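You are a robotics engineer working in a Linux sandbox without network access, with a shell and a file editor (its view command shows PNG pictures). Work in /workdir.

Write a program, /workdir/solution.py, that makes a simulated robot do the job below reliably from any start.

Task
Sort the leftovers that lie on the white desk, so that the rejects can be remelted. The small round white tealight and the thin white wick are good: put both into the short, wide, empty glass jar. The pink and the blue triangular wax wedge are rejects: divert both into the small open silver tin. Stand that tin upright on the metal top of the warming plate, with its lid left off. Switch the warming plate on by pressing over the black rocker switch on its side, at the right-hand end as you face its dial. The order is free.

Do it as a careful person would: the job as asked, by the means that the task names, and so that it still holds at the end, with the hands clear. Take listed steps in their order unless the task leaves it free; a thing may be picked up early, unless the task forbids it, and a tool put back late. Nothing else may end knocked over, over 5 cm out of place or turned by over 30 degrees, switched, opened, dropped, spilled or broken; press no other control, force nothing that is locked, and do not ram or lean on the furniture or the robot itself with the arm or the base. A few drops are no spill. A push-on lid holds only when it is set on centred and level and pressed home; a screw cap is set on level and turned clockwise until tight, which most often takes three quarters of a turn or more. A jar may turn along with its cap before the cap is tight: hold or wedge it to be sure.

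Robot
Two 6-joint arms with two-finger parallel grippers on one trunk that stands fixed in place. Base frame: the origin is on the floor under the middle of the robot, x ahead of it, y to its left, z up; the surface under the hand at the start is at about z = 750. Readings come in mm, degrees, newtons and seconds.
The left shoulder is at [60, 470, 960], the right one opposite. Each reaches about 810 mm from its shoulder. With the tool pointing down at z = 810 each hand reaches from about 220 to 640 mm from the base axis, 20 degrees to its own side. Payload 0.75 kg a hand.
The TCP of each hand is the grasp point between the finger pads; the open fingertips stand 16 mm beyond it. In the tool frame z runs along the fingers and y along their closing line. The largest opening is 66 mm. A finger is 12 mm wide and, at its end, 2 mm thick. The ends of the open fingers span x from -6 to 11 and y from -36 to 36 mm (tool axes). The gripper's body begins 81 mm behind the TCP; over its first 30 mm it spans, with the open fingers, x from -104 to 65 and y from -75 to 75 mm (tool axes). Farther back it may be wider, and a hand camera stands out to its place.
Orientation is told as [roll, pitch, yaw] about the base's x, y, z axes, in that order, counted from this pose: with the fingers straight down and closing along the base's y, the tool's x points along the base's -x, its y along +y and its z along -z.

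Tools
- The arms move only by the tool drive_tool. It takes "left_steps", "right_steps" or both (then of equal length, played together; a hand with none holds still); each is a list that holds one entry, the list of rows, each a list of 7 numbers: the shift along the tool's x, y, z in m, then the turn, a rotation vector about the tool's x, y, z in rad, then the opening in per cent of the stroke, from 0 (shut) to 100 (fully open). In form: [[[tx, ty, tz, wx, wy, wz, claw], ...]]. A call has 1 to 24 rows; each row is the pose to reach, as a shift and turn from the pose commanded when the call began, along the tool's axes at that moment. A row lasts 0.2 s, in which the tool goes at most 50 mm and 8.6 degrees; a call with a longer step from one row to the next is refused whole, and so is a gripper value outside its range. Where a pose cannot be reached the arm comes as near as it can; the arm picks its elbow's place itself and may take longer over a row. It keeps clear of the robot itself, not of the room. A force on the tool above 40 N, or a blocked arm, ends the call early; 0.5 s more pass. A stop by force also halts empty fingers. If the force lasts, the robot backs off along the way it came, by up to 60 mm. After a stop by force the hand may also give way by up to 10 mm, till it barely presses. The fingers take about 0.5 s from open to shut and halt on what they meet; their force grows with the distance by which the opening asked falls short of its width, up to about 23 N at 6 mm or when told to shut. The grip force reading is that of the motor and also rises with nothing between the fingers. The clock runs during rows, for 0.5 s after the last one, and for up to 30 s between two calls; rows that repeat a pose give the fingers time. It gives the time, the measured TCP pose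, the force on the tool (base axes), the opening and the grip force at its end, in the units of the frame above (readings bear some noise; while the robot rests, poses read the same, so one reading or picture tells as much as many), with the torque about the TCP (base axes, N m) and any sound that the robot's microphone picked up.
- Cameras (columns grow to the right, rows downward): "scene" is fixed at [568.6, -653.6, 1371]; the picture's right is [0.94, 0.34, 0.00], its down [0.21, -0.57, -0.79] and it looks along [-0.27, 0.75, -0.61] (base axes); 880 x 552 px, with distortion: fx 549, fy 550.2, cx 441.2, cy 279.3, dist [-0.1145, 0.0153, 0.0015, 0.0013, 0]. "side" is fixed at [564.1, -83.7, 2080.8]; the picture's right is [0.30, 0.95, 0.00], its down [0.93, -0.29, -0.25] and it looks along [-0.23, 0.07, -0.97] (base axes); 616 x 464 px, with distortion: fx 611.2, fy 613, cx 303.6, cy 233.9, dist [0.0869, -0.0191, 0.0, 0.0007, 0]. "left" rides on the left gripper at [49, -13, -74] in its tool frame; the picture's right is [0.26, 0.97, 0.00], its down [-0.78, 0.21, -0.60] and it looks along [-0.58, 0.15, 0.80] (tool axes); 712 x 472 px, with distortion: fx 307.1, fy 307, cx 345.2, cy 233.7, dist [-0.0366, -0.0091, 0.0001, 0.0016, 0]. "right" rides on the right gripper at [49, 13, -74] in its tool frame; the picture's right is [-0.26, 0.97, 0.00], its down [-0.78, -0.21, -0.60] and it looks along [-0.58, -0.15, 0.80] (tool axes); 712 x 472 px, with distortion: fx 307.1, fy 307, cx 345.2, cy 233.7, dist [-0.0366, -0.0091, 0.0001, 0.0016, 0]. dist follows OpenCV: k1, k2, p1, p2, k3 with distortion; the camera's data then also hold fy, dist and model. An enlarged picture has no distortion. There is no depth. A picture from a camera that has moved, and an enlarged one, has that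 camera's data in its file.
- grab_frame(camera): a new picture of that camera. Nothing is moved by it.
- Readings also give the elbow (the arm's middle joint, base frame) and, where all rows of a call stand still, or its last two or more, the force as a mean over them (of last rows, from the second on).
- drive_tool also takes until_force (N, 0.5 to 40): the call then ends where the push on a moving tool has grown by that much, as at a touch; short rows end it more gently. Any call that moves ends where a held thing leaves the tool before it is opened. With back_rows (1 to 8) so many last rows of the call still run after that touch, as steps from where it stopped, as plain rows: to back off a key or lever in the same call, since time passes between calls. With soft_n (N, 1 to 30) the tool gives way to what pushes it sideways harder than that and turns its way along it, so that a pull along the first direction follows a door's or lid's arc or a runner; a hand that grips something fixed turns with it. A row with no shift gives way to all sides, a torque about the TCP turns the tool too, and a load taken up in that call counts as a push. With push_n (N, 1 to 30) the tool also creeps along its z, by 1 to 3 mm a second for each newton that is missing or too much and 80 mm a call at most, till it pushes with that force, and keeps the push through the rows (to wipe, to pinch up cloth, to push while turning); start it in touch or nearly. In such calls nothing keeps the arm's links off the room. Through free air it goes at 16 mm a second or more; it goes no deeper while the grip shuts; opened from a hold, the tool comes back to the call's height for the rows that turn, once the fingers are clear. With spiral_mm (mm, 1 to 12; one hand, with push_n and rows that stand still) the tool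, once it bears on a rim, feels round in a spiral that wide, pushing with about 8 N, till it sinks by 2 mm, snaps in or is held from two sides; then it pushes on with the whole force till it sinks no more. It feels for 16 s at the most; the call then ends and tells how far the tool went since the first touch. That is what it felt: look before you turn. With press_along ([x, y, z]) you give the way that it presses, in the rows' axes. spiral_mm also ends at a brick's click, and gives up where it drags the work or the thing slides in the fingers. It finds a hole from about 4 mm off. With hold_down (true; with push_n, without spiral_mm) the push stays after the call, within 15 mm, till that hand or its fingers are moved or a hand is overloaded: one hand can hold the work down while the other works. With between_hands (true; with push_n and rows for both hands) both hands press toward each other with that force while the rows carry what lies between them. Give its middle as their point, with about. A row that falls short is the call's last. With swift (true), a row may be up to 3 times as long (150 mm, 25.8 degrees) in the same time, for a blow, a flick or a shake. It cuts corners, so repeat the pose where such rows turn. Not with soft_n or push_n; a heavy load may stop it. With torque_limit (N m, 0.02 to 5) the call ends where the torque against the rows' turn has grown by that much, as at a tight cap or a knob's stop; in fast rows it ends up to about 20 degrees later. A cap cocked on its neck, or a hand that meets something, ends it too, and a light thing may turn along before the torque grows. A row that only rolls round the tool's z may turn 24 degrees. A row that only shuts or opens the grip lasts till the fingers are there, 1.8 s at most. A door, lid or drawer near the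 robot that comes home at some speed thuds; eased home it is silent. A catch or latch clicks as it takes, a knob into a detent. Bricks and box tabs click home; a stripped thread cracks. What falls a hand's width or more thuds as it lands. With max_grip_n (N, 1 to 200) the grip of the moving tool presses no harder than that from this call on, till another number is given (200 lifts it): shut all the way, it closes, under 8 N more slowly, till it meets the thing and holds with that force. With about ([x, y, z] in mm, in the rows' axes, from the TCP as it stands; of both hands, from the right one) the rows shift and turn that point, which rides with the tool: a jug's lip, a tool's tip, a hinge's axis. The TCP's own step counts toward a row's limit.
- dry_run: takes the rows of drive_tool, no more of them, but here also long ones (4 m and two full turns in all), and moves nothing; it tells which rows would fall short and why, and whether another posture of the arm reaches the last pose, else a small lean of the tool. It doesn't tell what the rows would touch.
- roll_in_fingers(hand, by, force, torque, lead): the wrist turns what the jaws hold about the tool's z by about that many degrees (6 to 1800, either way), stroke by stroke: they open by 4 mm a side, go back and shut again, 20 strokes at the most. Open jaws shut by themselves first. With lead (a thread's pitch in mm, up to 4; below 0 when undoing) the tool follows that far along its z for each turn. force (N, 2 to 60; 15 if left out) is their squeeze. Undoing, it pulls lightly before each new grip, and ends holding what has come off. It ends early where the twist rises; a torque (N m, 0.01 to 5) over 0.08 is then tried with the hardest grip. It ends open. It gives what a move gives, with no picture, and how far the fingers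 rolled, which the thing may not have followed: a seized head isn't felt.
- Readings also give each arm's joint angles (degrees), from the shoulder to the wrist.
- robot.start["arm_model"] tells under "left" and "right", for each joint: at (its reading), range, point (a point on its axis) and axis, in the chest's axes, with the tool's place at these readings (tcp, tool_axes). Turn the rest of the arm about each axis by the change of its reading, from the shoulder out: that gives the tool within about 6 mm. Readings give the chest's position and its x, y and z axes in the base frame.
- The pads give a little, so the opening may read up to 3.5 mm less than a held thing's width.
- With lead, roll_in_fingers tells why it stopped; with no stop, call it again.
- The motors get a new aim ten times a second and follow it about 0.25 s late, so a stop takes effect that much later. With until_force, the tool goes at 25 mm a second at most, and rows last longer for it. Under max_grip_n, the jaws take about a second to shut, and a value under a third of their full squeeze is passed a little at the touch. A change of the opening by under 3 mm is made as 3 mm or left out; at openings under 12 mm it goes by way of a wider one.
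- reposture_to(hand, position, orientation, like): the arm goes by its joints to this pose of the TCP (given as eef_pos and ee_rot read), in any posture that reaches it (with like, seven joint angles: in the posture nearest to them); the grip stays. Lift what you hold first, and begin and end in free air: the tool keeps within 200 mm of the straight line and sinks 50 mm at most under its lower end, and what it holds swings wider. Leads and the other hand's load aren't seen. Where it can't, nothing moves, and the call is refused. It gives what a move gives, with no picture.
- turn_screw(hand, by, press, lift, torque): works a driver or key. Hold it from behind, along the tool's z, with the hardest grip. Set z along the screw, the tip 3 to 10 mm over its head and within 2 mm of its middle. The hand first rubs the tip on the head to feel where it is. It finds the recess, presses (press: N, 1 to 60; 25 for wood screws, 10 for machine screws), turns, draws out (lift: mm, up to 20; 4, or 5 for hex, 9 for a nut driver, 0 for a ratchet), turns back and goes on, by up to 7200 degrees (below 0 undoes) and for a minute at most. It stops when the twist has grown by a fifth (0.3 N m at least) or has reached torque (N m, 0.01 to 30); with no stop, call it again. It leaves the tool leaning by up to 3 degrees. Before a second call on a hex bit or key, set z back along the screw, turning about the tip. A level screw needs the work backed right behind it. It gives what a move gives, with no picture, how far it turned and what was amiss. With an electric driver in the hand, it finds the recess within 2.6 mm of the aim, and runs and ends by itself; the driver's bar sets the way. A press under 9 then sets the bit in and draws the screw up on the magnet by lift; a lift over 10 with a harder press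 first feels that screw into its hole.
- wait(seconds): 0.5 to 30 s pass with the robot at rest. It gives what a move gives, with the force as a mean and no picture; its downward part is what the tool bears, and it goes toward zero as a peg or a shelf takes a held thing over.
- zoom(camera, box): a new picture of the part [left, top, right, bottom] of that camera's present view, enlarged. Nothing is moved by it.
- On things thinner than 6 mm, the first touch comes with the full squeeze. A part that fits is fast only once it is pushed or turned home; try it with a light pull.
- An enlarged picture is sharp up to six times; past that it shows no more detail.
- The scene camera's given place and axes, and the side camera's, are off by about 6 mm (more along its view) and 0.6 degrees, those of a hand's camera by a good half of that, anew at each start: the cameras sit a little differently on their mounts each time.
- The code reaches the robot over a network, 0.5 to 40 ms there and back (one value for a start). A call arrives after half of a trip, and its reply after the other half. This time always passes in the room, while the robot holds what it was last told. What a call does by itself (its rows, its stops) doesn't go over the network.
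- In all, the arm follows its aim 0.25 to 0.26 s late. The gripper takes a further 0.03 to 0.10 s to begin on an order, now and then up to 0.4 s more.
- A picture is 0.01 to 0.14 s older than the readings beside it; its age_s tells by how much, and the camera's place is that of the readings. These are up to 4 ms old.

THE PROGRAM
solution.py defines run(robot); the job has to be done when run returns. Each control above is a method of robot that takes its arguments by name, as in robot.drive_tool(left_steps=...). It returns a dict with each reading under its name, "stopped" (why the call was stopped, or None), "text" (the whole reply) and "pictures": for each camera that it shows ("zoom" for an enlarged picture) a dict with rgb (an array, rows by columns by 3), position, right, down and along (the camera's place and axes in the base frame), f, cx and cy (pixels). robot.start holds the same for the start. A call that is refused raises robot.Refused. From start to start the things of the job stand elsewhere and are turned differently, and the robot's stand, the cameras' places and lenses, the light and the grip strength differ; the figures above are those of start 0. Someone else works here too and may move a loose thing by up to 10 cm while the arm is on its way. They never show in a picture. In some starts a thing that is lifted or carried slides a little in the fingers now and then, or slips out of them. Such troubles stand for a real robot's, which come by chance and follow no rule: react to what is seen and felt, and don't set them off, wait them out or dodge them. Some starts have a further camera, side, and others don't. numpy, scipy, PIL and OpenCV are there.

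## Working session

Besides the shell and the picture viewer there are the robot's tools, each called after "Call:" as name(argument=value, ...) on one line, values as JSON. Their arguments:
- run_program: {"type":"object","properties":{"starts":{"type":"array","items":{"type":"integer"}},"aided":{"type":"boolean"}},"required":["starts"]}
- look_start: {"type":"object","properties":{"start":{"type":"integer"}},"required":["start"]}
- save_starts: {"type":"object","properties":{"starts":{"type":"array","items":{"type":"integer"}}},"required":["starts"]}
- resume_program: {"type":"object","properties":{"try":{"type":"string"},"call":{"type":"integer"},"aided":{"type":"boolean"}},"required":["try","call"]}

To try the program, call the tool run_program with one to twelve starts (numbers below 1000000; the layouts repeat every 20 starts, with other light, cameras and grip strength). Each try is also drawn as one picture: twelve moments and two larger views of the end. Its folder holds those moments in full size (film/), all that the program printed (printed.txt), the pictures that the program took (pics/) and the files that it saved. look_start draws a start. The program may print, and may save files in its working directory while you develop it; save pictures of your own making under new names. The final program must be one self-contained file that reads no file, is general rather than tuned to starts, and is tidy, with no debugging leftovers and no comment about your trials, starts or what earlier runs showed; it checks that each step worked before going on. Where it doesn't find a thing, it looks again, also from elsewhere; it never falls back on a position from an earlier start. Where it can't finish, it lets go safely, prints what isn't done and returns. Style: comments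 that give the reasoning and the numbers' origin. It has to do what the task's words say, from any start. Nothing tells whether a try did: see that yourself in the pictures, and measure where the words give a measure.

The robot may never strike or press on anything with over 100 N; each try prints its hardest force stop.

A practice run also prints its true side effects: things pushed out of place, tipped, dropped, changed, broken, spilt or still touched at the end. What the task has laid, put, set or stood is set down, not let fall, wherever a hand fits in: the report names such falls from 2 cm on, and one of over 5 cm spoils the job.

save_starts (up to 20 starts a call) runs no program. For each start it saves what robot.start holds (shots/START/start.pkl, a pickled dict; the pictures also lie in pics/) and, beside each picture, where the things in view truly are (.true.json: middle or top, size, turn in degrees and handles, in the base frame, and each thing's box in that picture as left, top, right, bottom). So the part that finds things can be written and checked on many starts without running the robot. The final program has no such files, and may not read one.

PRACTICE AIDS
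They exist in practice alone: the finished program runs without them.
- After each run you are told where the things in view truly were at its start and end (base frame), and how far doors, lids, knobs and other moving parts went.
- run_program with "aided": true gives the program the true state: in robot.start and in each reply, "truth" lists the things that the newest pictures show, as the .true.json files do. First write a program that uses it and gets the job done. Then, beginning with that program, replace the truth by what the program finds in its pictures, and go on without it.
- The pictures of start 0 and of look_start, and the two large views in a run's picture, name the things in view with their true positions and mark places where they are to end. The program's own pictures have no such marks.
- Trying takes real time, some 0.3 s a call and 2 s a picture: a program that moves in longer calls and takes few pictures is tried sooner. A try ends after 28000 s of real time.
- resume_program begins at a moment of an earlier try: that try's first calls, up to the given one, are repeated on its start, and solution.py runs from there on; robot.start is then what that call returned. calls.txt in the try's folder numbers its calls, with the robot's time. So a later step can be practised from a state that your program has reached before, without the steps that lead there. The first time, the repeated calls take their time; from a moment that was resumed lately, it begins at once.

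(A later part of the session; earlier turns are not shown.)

View /workdir/pics/m_scene_0.png

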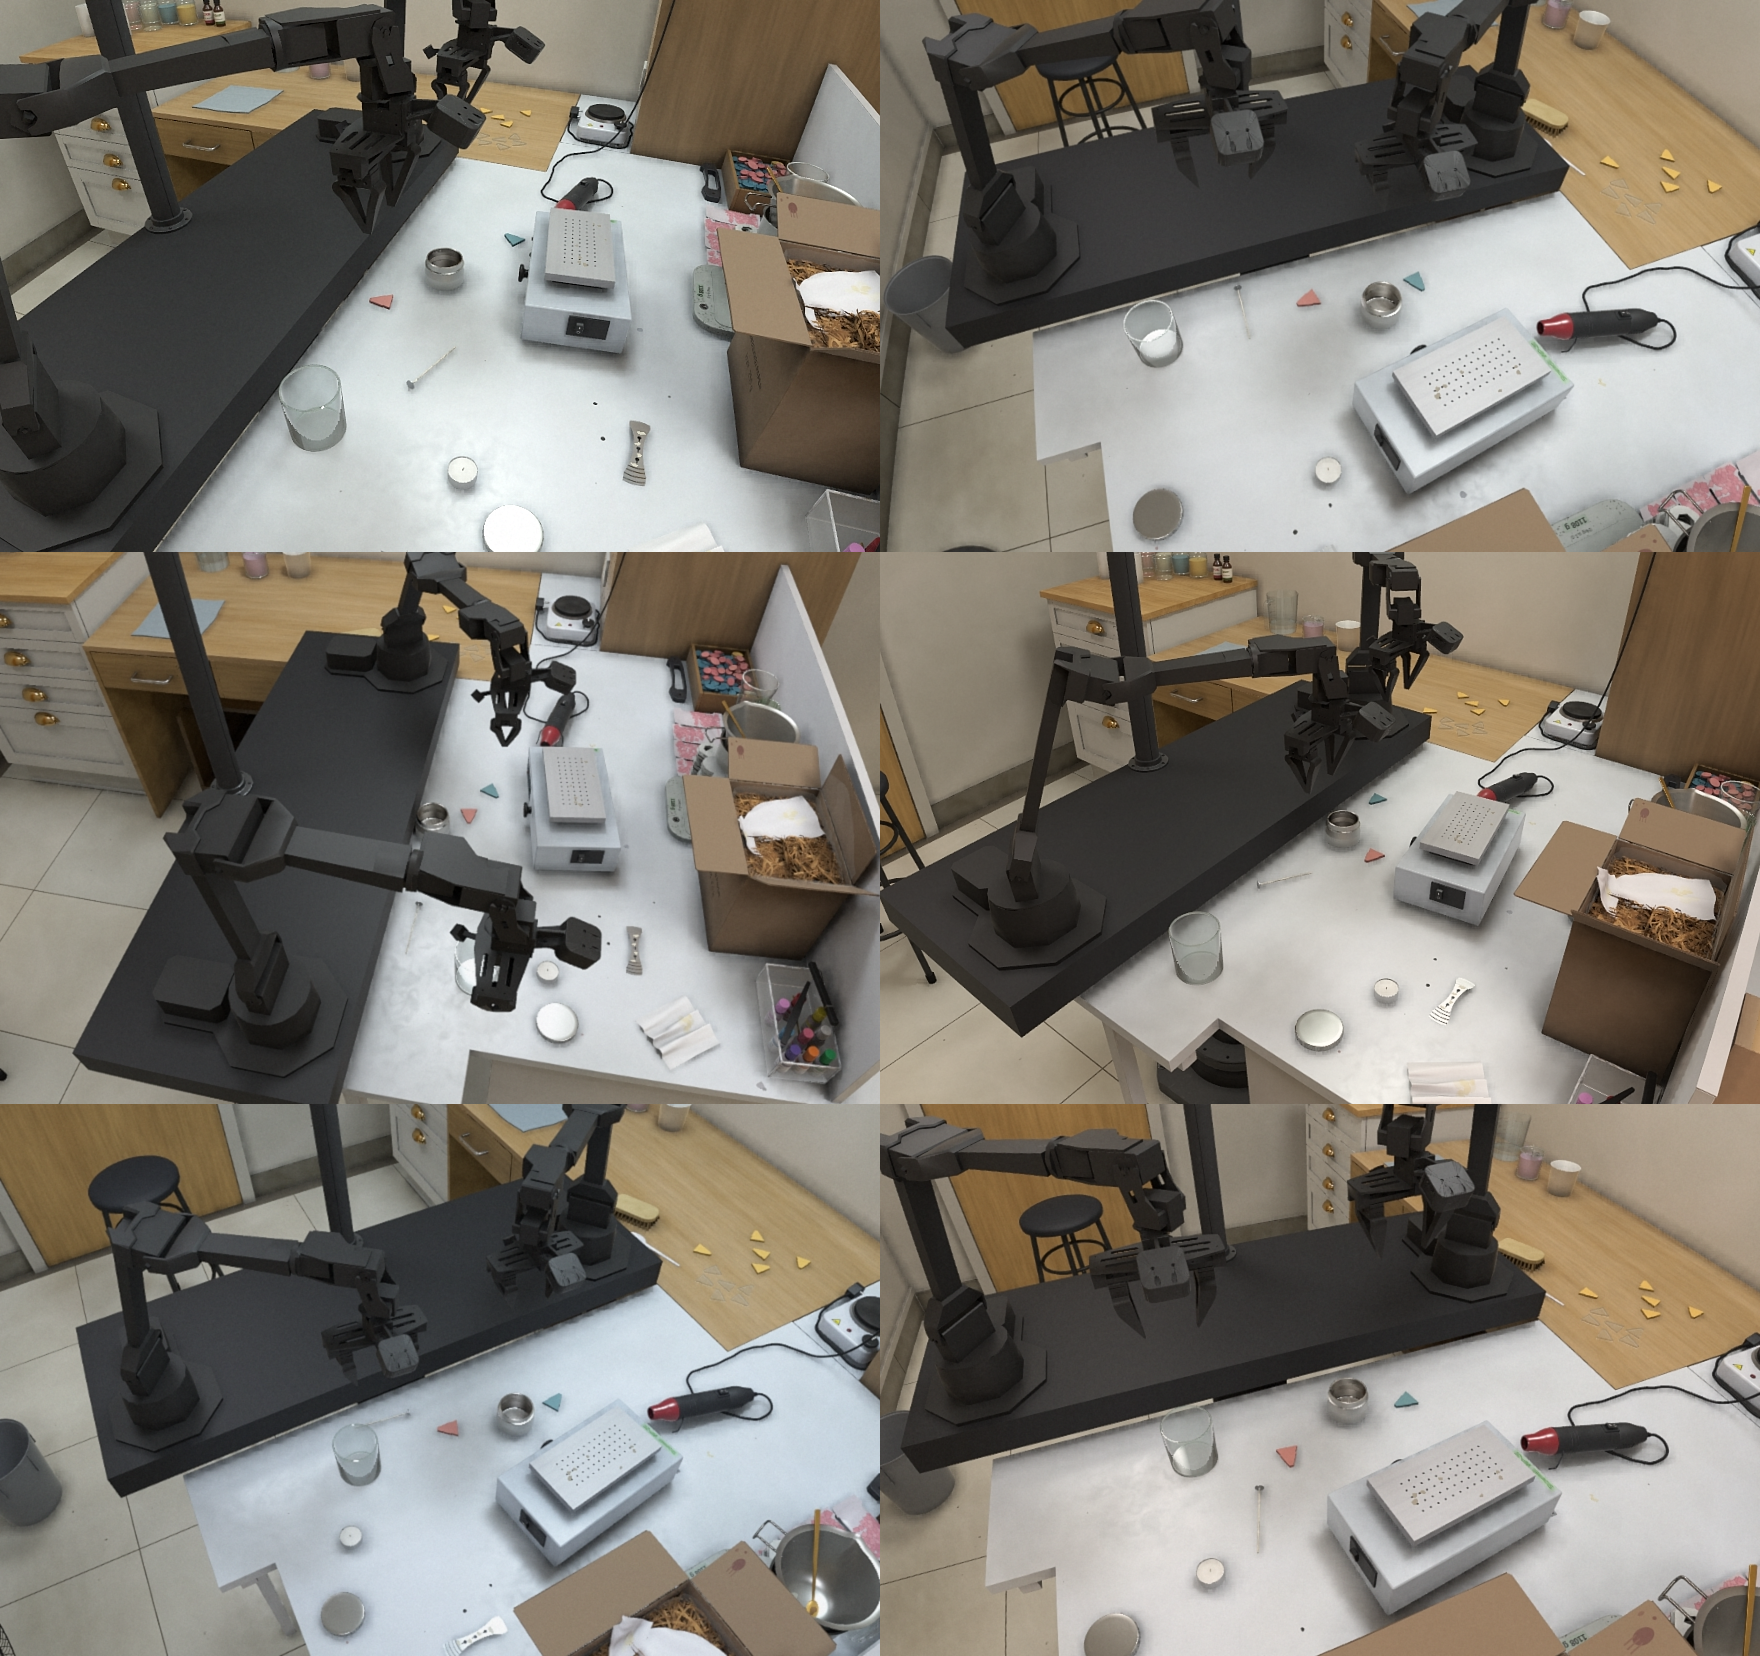

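View /workdir/pics/m_scene_1.png

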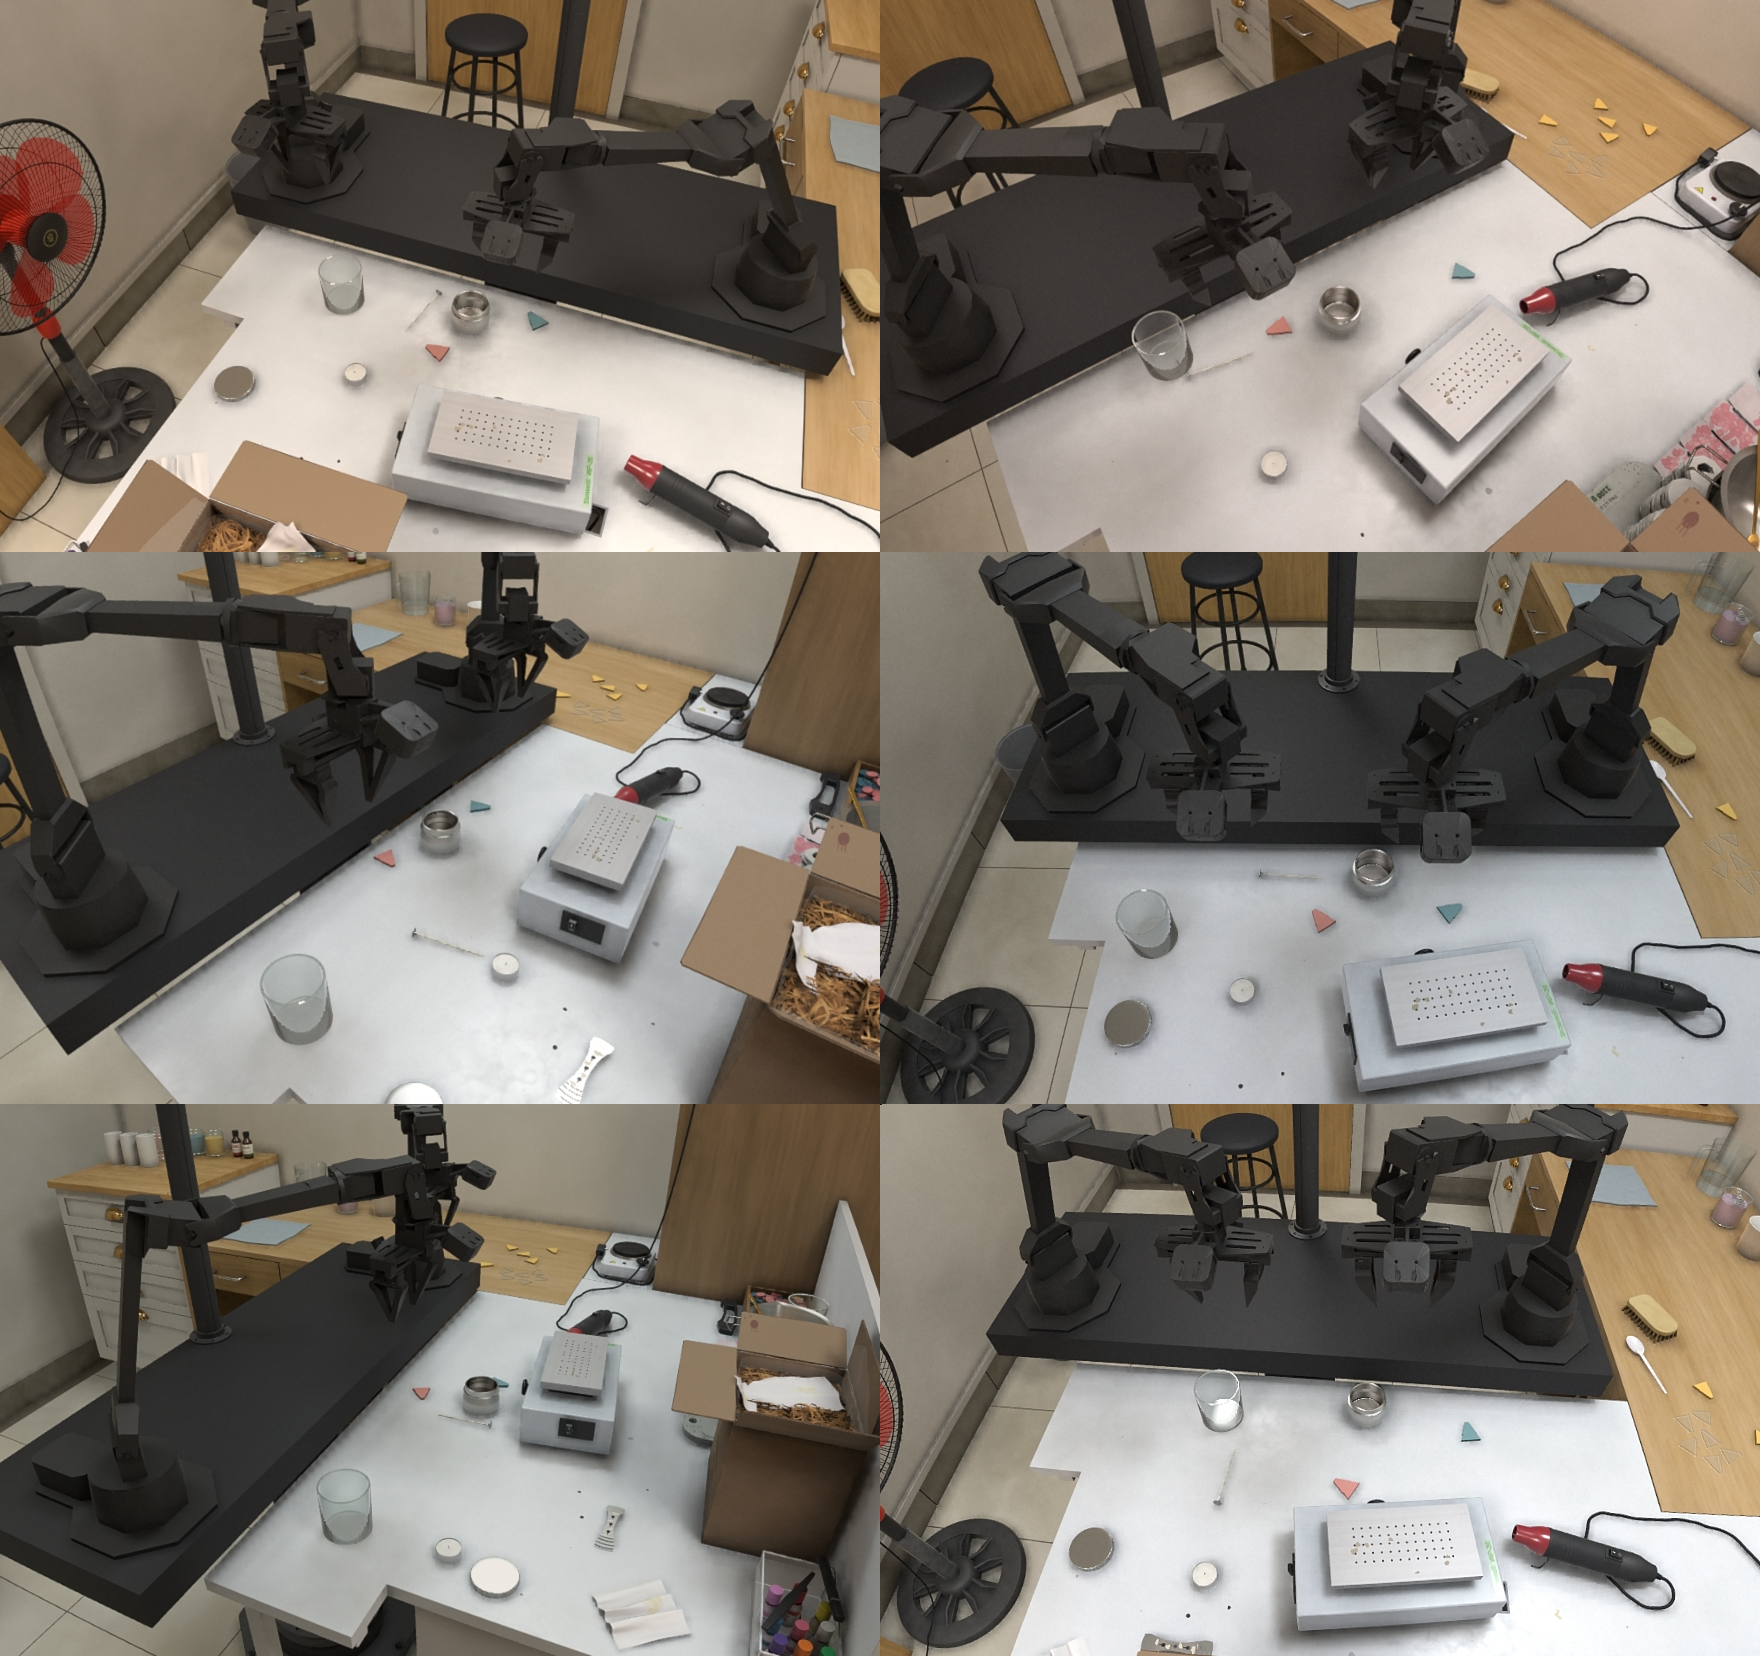

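View /workdir/pics/m_scene_2.png

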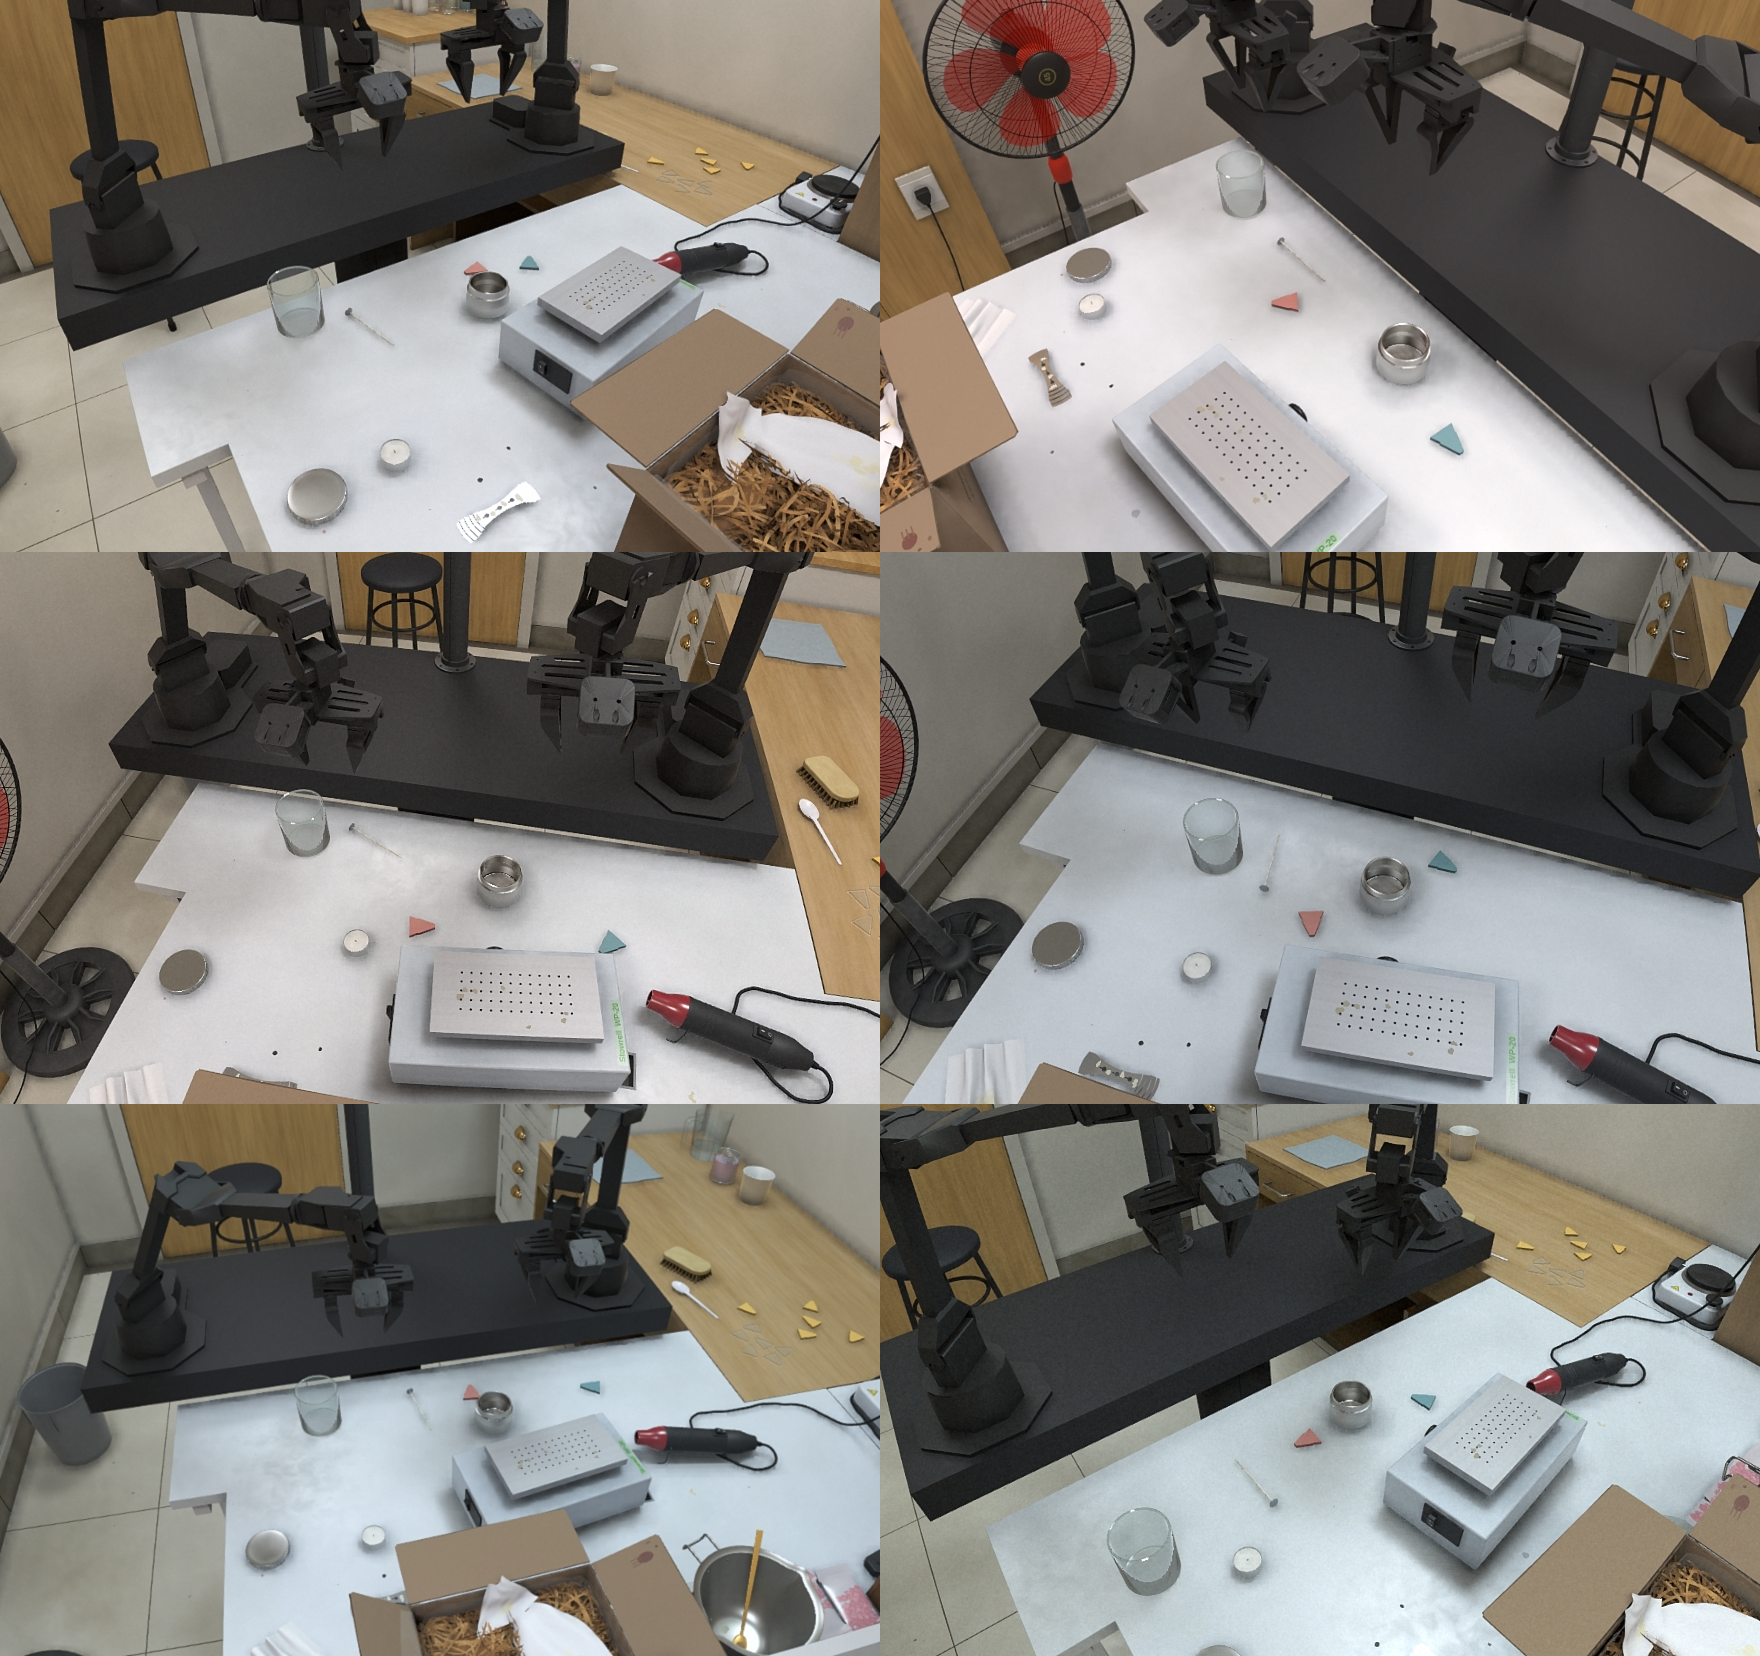

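```bash
cd /workdir; python3 -c "
from PIL import Image
ims=[Image.open(f'shots/{i}/pics/000_side.png') for i in range(1,10)]
print([i.size for i in ims])
W,H=616,464
m=Image.new('RGB',(W*3,H*3))
for j,im in enumerate(ims): m.paste(im,((j%3)*W,(j//3)*H))
m.save(f'pics/m_side.png')
ims=[Image.open(f'shots/{i}/pics/000_{c}.png') for i in (1,8,13) for c in ('right','left')]
W,H=712,472
m=Image.new('RGB',(W*2,H*3))
for j,im in enumerate(ims): m.paste(im,((j%2)*W,(j//2)*H))
m.save(f'pics/m_hand.png')
"
for i in 1 2 3 4 5 6; do cat shots/$i/pics/000_side.json; echo; cat shots/$i/pics/000_left.json; echo; done
```

```text
[(616, 464), (616, 464), (616, 464), (616, 464), (616, 464), (616, 464), (616, 464), (616, 464), (616, 464)]
{"position": [120.6, 15.6, 2075.2], "right": [-0.1353, -0.9908, 0.0], "down": [-0.978, 0.1336, -0.1605], "along": [0.1591, -0.0217, -0.987], "f": 611.2, "cx": 303.6, "cy": 233.9, "fy": 613.0, "dist": [0.0869, -0.0191, 0.0, 0.0007, 0], "model": "radial", "age_s": 0.088}
{"position": [281.9, 112.7, 1098.8], "right": [-0.2562, 0.9666, 0.0121], "down": [0.7804, 0.1994, 0.5926], "along": [0.5704, 0.1613, -0.8054], "f": 307.1, "cx": 345.2, "cy": 233.7, "fy": 307.0, "dist": [-0.0366, -0.0091, 0.0001, 0.0016, 0], "model": "radial", "age_s": 0.108}
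{"position": [-55.0, 139.1, 2055.2], "right": [-0.5133, -0.8582, 0.0], "down": [-0.8146, 0.4872, -0.3148], "along": [0.2702, -0.1616, -0.9492], "f": 611.2, "cx": 303.6, "cy": 233.9, "fy": 613.0, "dist": [0.0869, -0.0191, 0.0, 0.0007, 0], "model": "radial", "age_s": 0.052}
{"position": [299.0, 47.4, 1096.5], "right": [-0.2546, 0.9669, 0.0151], "down": [0.7818, 0.1966, 0.5918], "along": [0.5692, 0.1624, -0.806], "f": 307.1, "cx": 345.2, "cy": 233.7, "fy": 307.0, "dist": [-0.0366, -0.0091, 0.0001, 0.0016, 0], "model": "radial", "age_s": 0.032}
{"position": [325.9, -80.5, 1783.5], "right": [0.781, 0.6245, 0.0], "down": [0.6218, -0.7776, -0.0934], "along": [-0.0583, 0.0729, -0.9956], "f": 421.8, "cx": 303.6, "cy": 233.9, "fy": 423.1, "dist": [0.0869, -0.0191, 0.0, 0.0007, 0], "model": "radial", "age_s": 0.098}
{"position": [256.1, 169.4, 1148.2], "right": [-0.2564, 0.9665, 0.0098], "down": [0.7796, 0.2009, 0.5933], "along": [0.5714, 0.1598, -0.8049], "f": 307.1, "cx": 345.2, "cy": 233.7, "fy": 307.0, "dist": [-0.0366, -0.0091, 0.0001, 0.0016, 0], "model": "radial", "age_s": 0.108}
{"position": [84.4, -251.7, 2056.0], "right": [0.7145, -0.6996, 0.0], "down": [-0.6757, -0.6901, -0.2592], "along": [0.1814, 0.1852, -0.9658], "f": 611.2, "cx": 303.6, "cy": 233.9, "fy": 613.0, "dist": [0.0869, -0.0191, 0.0, 0.0007, 0], "model": "radial", "age_s": 0.065}
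{"position": [271.6, 138.1, 1119.8], "right": [-0.2537, 0.9672, 0.0113], "down": [0.78, 0.1976, 0.5938], "along": [0.572, 0.1594, -0.8046], "f": 307.1, "cx": 345.2, "cy": 233.7, "fy": 307.0, "dist": [-0.0366, -0.0091, 0.0001, 0.0016, 0], "model": "radial", "age_s": 0.069}
{"position": [176.4, -18.5, 1732.2], "right": [0.0748, -0.9972, 0.0], "down": [-0.9852, -0.0739, -0.1544], "along": [0.154, 0.0116, -0.988], "f": 452.7, "cx": 303.6, "cy": 233.9, "fy": 454.1, "dist": [0.0869, -0.0191, 0.0, 0.0007, 0], "model": "radial", "age_s": 0.025}
{"position": [264.1, 156.3, 1167.2], "right": [-0.2563, 0.9665, 0.0134], "down": [0.7802, 0.1987, 0.5932], "along": [0.5707, 0.1624, -0.8049], "f": 307.1, "cx": 345.2, "cy": 233.7, "fy": 307.0, "dist": [-0.0366, -0.0091, 0.0001, 0.0016, 0], "model": "radial", "age_s": 0.049}
{"position": [150.3, 78.9, 1686.4], "right": [-0.4778, -0.8785, 0.0], "down": [-0.8551, 0.465, -0.2292], "along": [0.2014, -0.1095, -0.9734], "f": 464.1, "cx": 303.6, "cy": 233.9, "fy": 465.5, "dist": [0.0869, -0.0191, 0.0, 0.0007, 0], "model": "radial", "age_s": 0.087}
{"position": [303.5, 39.6, 1097.1], "right": [-0.2549, 0.9669, 0.0144], "down": [0.7803, 0.1969, 0.5935], "along": [0.571, 0.1626, -0.8047], "f": 307.1, "cx": 345.2, "cy": 233.7, "fy": 307.0, "dist": [-0.0366, -0.0091, 0.0001, 0.0016, 0], "model": "radial", "age_s": 0.031}
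```

View /workdir/pics/m_side.png

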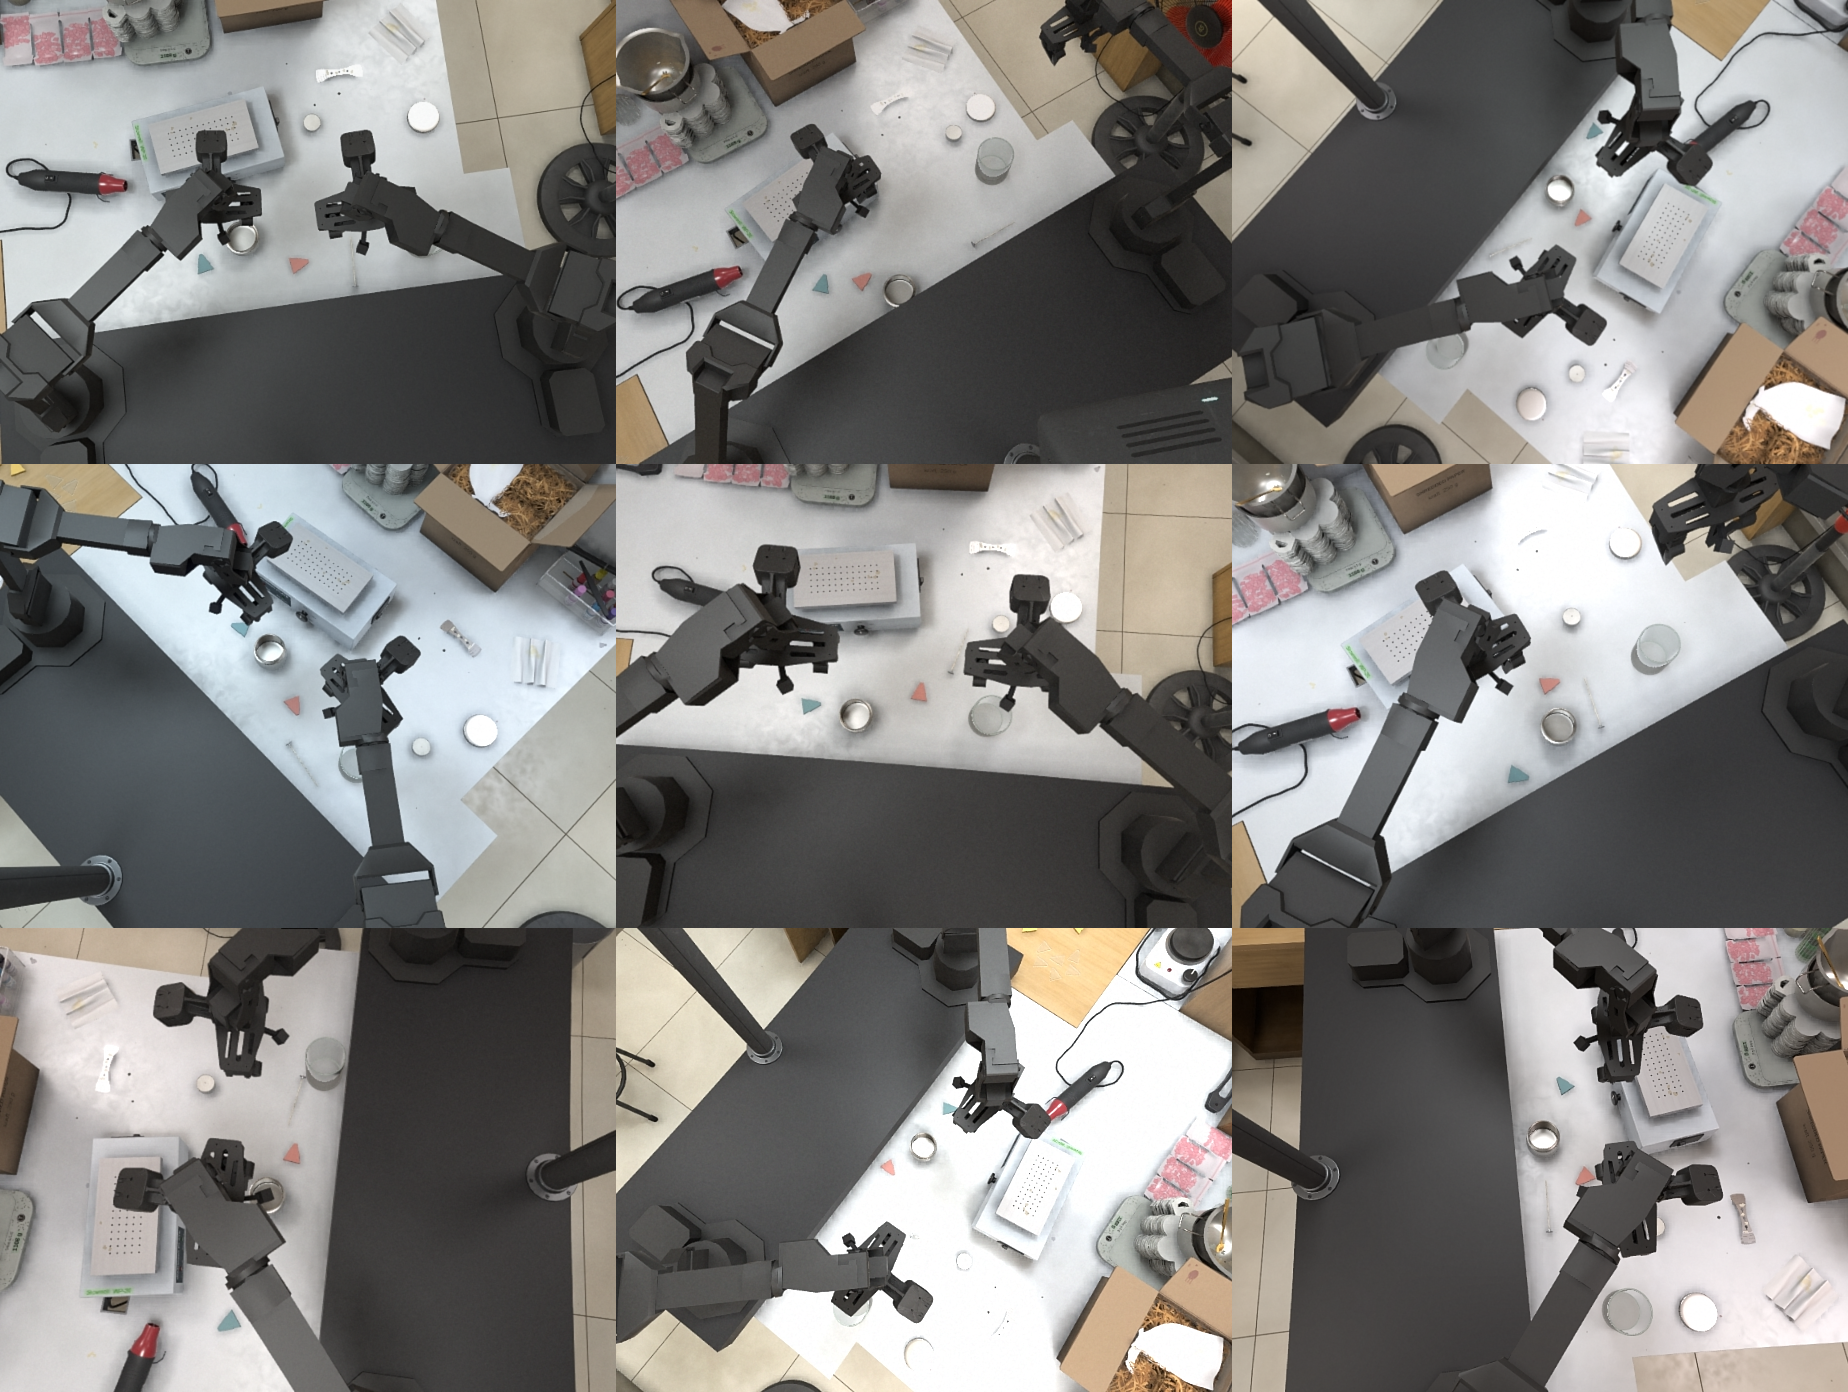

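View /workdir/pics/m_hand.png

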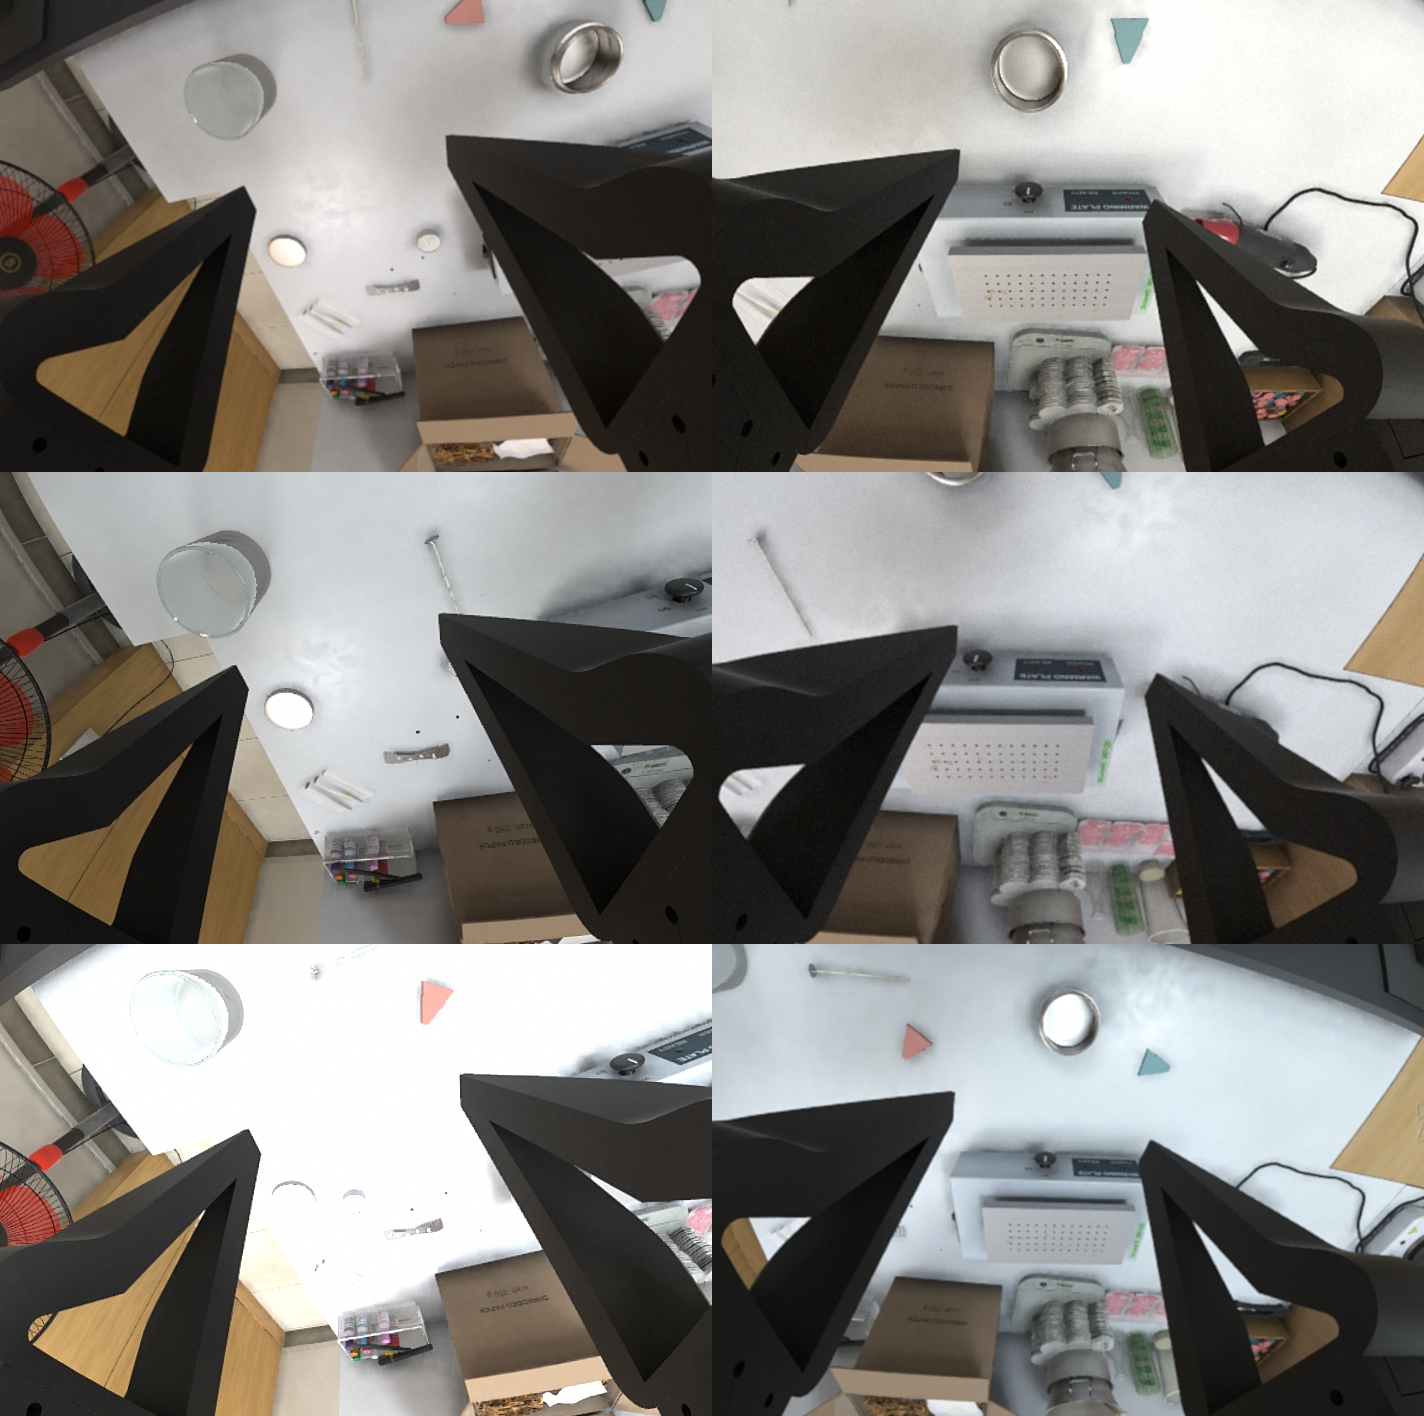

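```bash
cd /workdir; cat > solution.py <<'E'
import time, pickle, numpy as np
def run(robot):
    log=[]
    def show(tag,r,t0):
        print('##',tag,'real',round(time.time()-t0,2),'pics',{k:v['rgb'].shape for k,v in r.get('pictures',{}).items()}, type(r), type(r.get('pictures')))
        print(r['text'][:1500])
    t=time.time(); r=robot.drive_tool(right_steps=[[[0,0,0.01*i,0,0,0,100] for i in range(1,6)]]); show('drive',r,t)
    print(list(r.keys()))
    t=time.time(); r=robot.grab_frame(camera='right'); show('grab',r,t); print(list(r.keys()))
    t=time.time(); r=robot.zoom(camera='right',box=[200,0,556,236]); show('zoom',r,t)
    print({k:v for k,v in r['pictures']['zoom'].items() if k!='rgb'})
    t=time.time(); r=robot.zoom(camera='scene',box=[400,270,600,420]); show('zoom',r,t)
    print({k:v for k,v in r['pictures']['zoom'].items() if k!='rgb'})
    t=time.time(); r=robot.zoom(camera='scene',box=[470,300,580,410]); show('zoom',r,t)
    print({k:v for k,v in r['pictures']['zoom'].items() if k!='rgb'})
    t=time.time(); r=robot.dry_run(right_steps=[[[-0.3,0,0.1,0,0,0,100]]]); show('dry',r,t); print(list(r.keys()))
    t=time.time(); r=robot.drive_tool(right_steps=[[[-0.02*i,-0.005*i,0.02*i,0,0,0,50] for i in range(1,6)]]); show('drive',r,t)
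    t=time.time(); r=robot.grab_frame(camera='right'); show('grab',r,t)
    t=time.time(); r=robot.wait(seconds=1); show('wait',r,t)
    for k in range(6):
        t=time.time(); r=robot.drive_tool(right_steps=[[[0.001,0,0,0,0,0,50]]]); print(r['right_eef_pos'],r['right_ee_rot'],r['right_contact_force'],time.time()-t)
    for k in range(6):
        t=time.time(); r=robot.drive_tool(right_steps=[[[0.0,0,0.001,0,0,0,50]]]); print(r['right_eef_pos'],r['right_ee_rot'],r['right_contact_force'],time.time()-t)
    for k in range(10):
        t=time.time(); r=robot.drive_tool(right_steps=[[[0.0,0,-0.002,0,0,0,50]]]); print(r['right_eef_pos'],r['right_ee_rot'],r['right_contact_force'],time.time()-t)
    print(dir(robot))
E
```

```text
(no output)
```

Call:
run_program(starts=[13])

```text
start 13: the program ran to its end; ended at 21 s after 31 calls; force stops 0; side effects: none; picture: runs/002_start13/film.png
truly, at the start (base frame, mm): tealight middle [580.0, -228.0, 758.0], turned -136.0 degrees; empty candle jar middle [269.0, -302.0, 794.0], turned -163.0 degrees; waxed wick middle [270.0, -125.0, 758.0], turned 94.0 degrees; wax wedge middle [341.0, -68.0, 753.0], turned -122.0 degrees; candle tin middle [273.0, 120.0, 775.0], turned -60.0 degrees; wax wedge middle [304.0, 249.0, 753.0], turned -1.0 degrees; warming plate top [537.0, 159.0, 862.0], turned -82.0 degrees; warming plate switch middle [568.0, 6.0, 806.0], turned to -0.0 degrees (shut 0.0, open 24.0); warming plate dial middle [452.0, 125.0, 795.0], turned to 0.0 degrees (shut 0.0, open 210.0); warming plate middle [541.0, 151.0, 806.0], turned -82.0 degrees; candle tin lid middle [550.0, -320.0, 755.0], turned -90.0 degrees
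truly, at the end (base frame, mm): tealight middle [580.0, -228.0, 758.0], turned -136.0 degrees; empty candle jar middle [269.0, -302.0, 794.0], turned -163.0 degrees; waxed wick middle [270.0, -125.0, 758.0], turned 94.0 degrees; wax wedge middle [341.0, -68.0, 753.0], turned -122.0 degrees; candle tin middle [273.0, 120.0, 775.0], turned -60.0 degrees; wax wedge middle [304.0, 249.0, 753.0], turned -1.0 degrees; warming plate top [537.0, 159.0, 862.0], turned -82.0 degrees; warming plate switch middle [568.0, 6.0, 806.0], turned to -0.0 degrees (shut 0.0, open 24.0); candle tin lid middle [550.0, -320.0, 755.0], turned -90.0 degrees; waxy wick holder middle [680.0, -150.0, 754.0], turned -90.0 degrees; warming plate dial middle [452.0, 125.0, 795.0], turned to 0.0 degrees (shut 0.0, open 210.0); warming plate middle [541.0, 151.0, 806.0], turned -82.0 degrees; tissue middle [753.0, -301.0, 755.0], its own corners [[681.0, -292.0, 750.0], [739.0, -372.0, 752.0], [825.0, -312.0, 754.0], [766.0, -229.0, 750.0]], 85% lying open; front box flap middle [771.0, -19.0, 974.0], turned to 181.1 degrees (shut 0.0, open 200.0)
truly, parts that move: warming plate switch turns from 0 (shut) to 24 (open) degrees: -0 at the start, -0 to -0 on the way, -0 at the end; warming plate dial turns from 0 (shut) to 210 (open) degrees: 0 at the start, 0 to 0 on the way, 0 at the end; front box flap turns from 0 (shut) to 200 (open) degrees: 181.1 at the start, 181.1 to 181.1 on the way, 181.1 at the end
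5, 0.7, 0.2]
right_contact_force: [-13.0, -9.1, -0.3]
right_mean force: [-12.34, -9.3, 0.0]
right_ft_torque: [-0.31, 0.3, -0.02]
right_opening: 33.0
right_grip_force: 0.1
right_joint angles: [38.8, 23.8, 0.0, 85.5, 0.1, 71.6, 38.6]
right_elbow: [197.1, -360.1, 1211.0]
chest position: [-0.1, 0.2, 959.8]
chest axes: [[1.0, 0.0, 0.0], [0.0, 1.0, 0.0], [0.0, 0.0, 1.0]]
[415.1, -184.1, 911.9] [-0.5, 0.6, 0.2] [-7.6, -5.8, 0.7] 0.9836881160736084
[415.3, -183.8, 911.7] [-0.4, 0.6, 0.2] [-1.9, -2.3, 2.0] 1.6673102378845215
[415.3, -183.4, 910.8] [-0.3, 0.5, 0.2] [6.4, 4.2, 4.5] 0.9743478298187256
[414.6, -182.7, 910.7] [-0.3, 0.5, 0.2] [6.9, 4.1, 4.1] 0.7008001804351807
[414.1, -182.3, 909.9] [-0.3, 0.5, 0.2] [6.8, 4.0, 4.3] 0.690192699432373
[412.7, -182.8, 908.9] [-0.5, 0.6, 0.2] [8.7, 5.1, 3.3] 0.7865524291992188
[412.6, -182.8, 908.7] [-0.5, 0.7, 0.2] [8.3, 6.6, 3.7] 0.9880495071411133
[412.9, -182.5, 908.1] [-0.4, 0.5, 0.2] [8.1, 5.2, 4.3] 1.003117561340332
[412.2, -181.9, 907.2] [-0.3, 0.5, 0.1] [6.8, 5.1, 4.5] 1.494518756866455
[412.2, -181.7, 907.0] [-0.3, 0.4, 0.2] [5.8, 4.2, 5.5] 0.6976161003112793
[411.6, -182.3, 905.9] [-0.3, 0.5, 0.2] [6.8, 6.1, 3.8] 0.6950078010559082
[411.8, -182.1, 905.7] [-0.3, 0.5, 0.2] [5.0, 4.3, 4.5] 0.808438777923584
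[411.6, -182.2, 905.5] [-0.3, 0.5, 0.2] [6.0, 4.6, 2.8] 0.6971821784973145
[411.5, -182.3, 905.4] [-0.3, 0.5, 0.2] [3.5, 3.4, -1.1] 0.8157243728637695
[410.2, -183.3, 905.7] [-0.6, 0.9, 0.2] [-4.8, -4.5, -4.9] 0.6874182224273682
[409.5, -183.7, 906.1] [-0.8, 1.1, 0.2] [-6.9, -6.3, -5.3] 1.3635432720184326
[409.5, -184.1, 906.9] [-0.9, 1.2, 0.2] [-6.3, -6.1, -6.6] 0.7699739933013916
[409.4, -184.1, 907.4] [-0.9, 1.3, 0.2] [-6.0, -6.4, -6.7] 0.8065438270568848
[409.5, -183.8, 908.6] [-1.0, 1.4, 0.2] [-5.4, -3.8, -6.4] 0.6753396987915039
[409.1, -183.9, 909.7] [-1.1, 1.4, 0.2] [-4.2, -3.6, -7.6] 0.6444549560546875
[409.0, -183.8, 910.4] [-1.1, 1.5, 0.2] [-4.3, -3.8, -7.4] 0.7017238140106201
[409.0, -183.9, 911.7] [-1.2, 1.6, 0.2] [-2.7, -2.9, -8.1] 0.8384172916412354
['Refused', '__class__', '__delattr__', '__dict__', '__dir__', '__doc__', '__eq__', '__firstlineno__', '__format__', '__ge__', '__getattr__', '__getattribute__', '__getstate__', '__gt__', '__hash__', '__init__', '__init_subclass__', '__le__', '__lt__', '__module__', '__ne__', '__new__', '__reduce__', '__reduce_ex__', '__repr__', '__setattr__', '__sizeof__', '__static_attributes__', '__str__', '__subclasshook__', '__weakref__', '_answer', '_n', 'start']
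```

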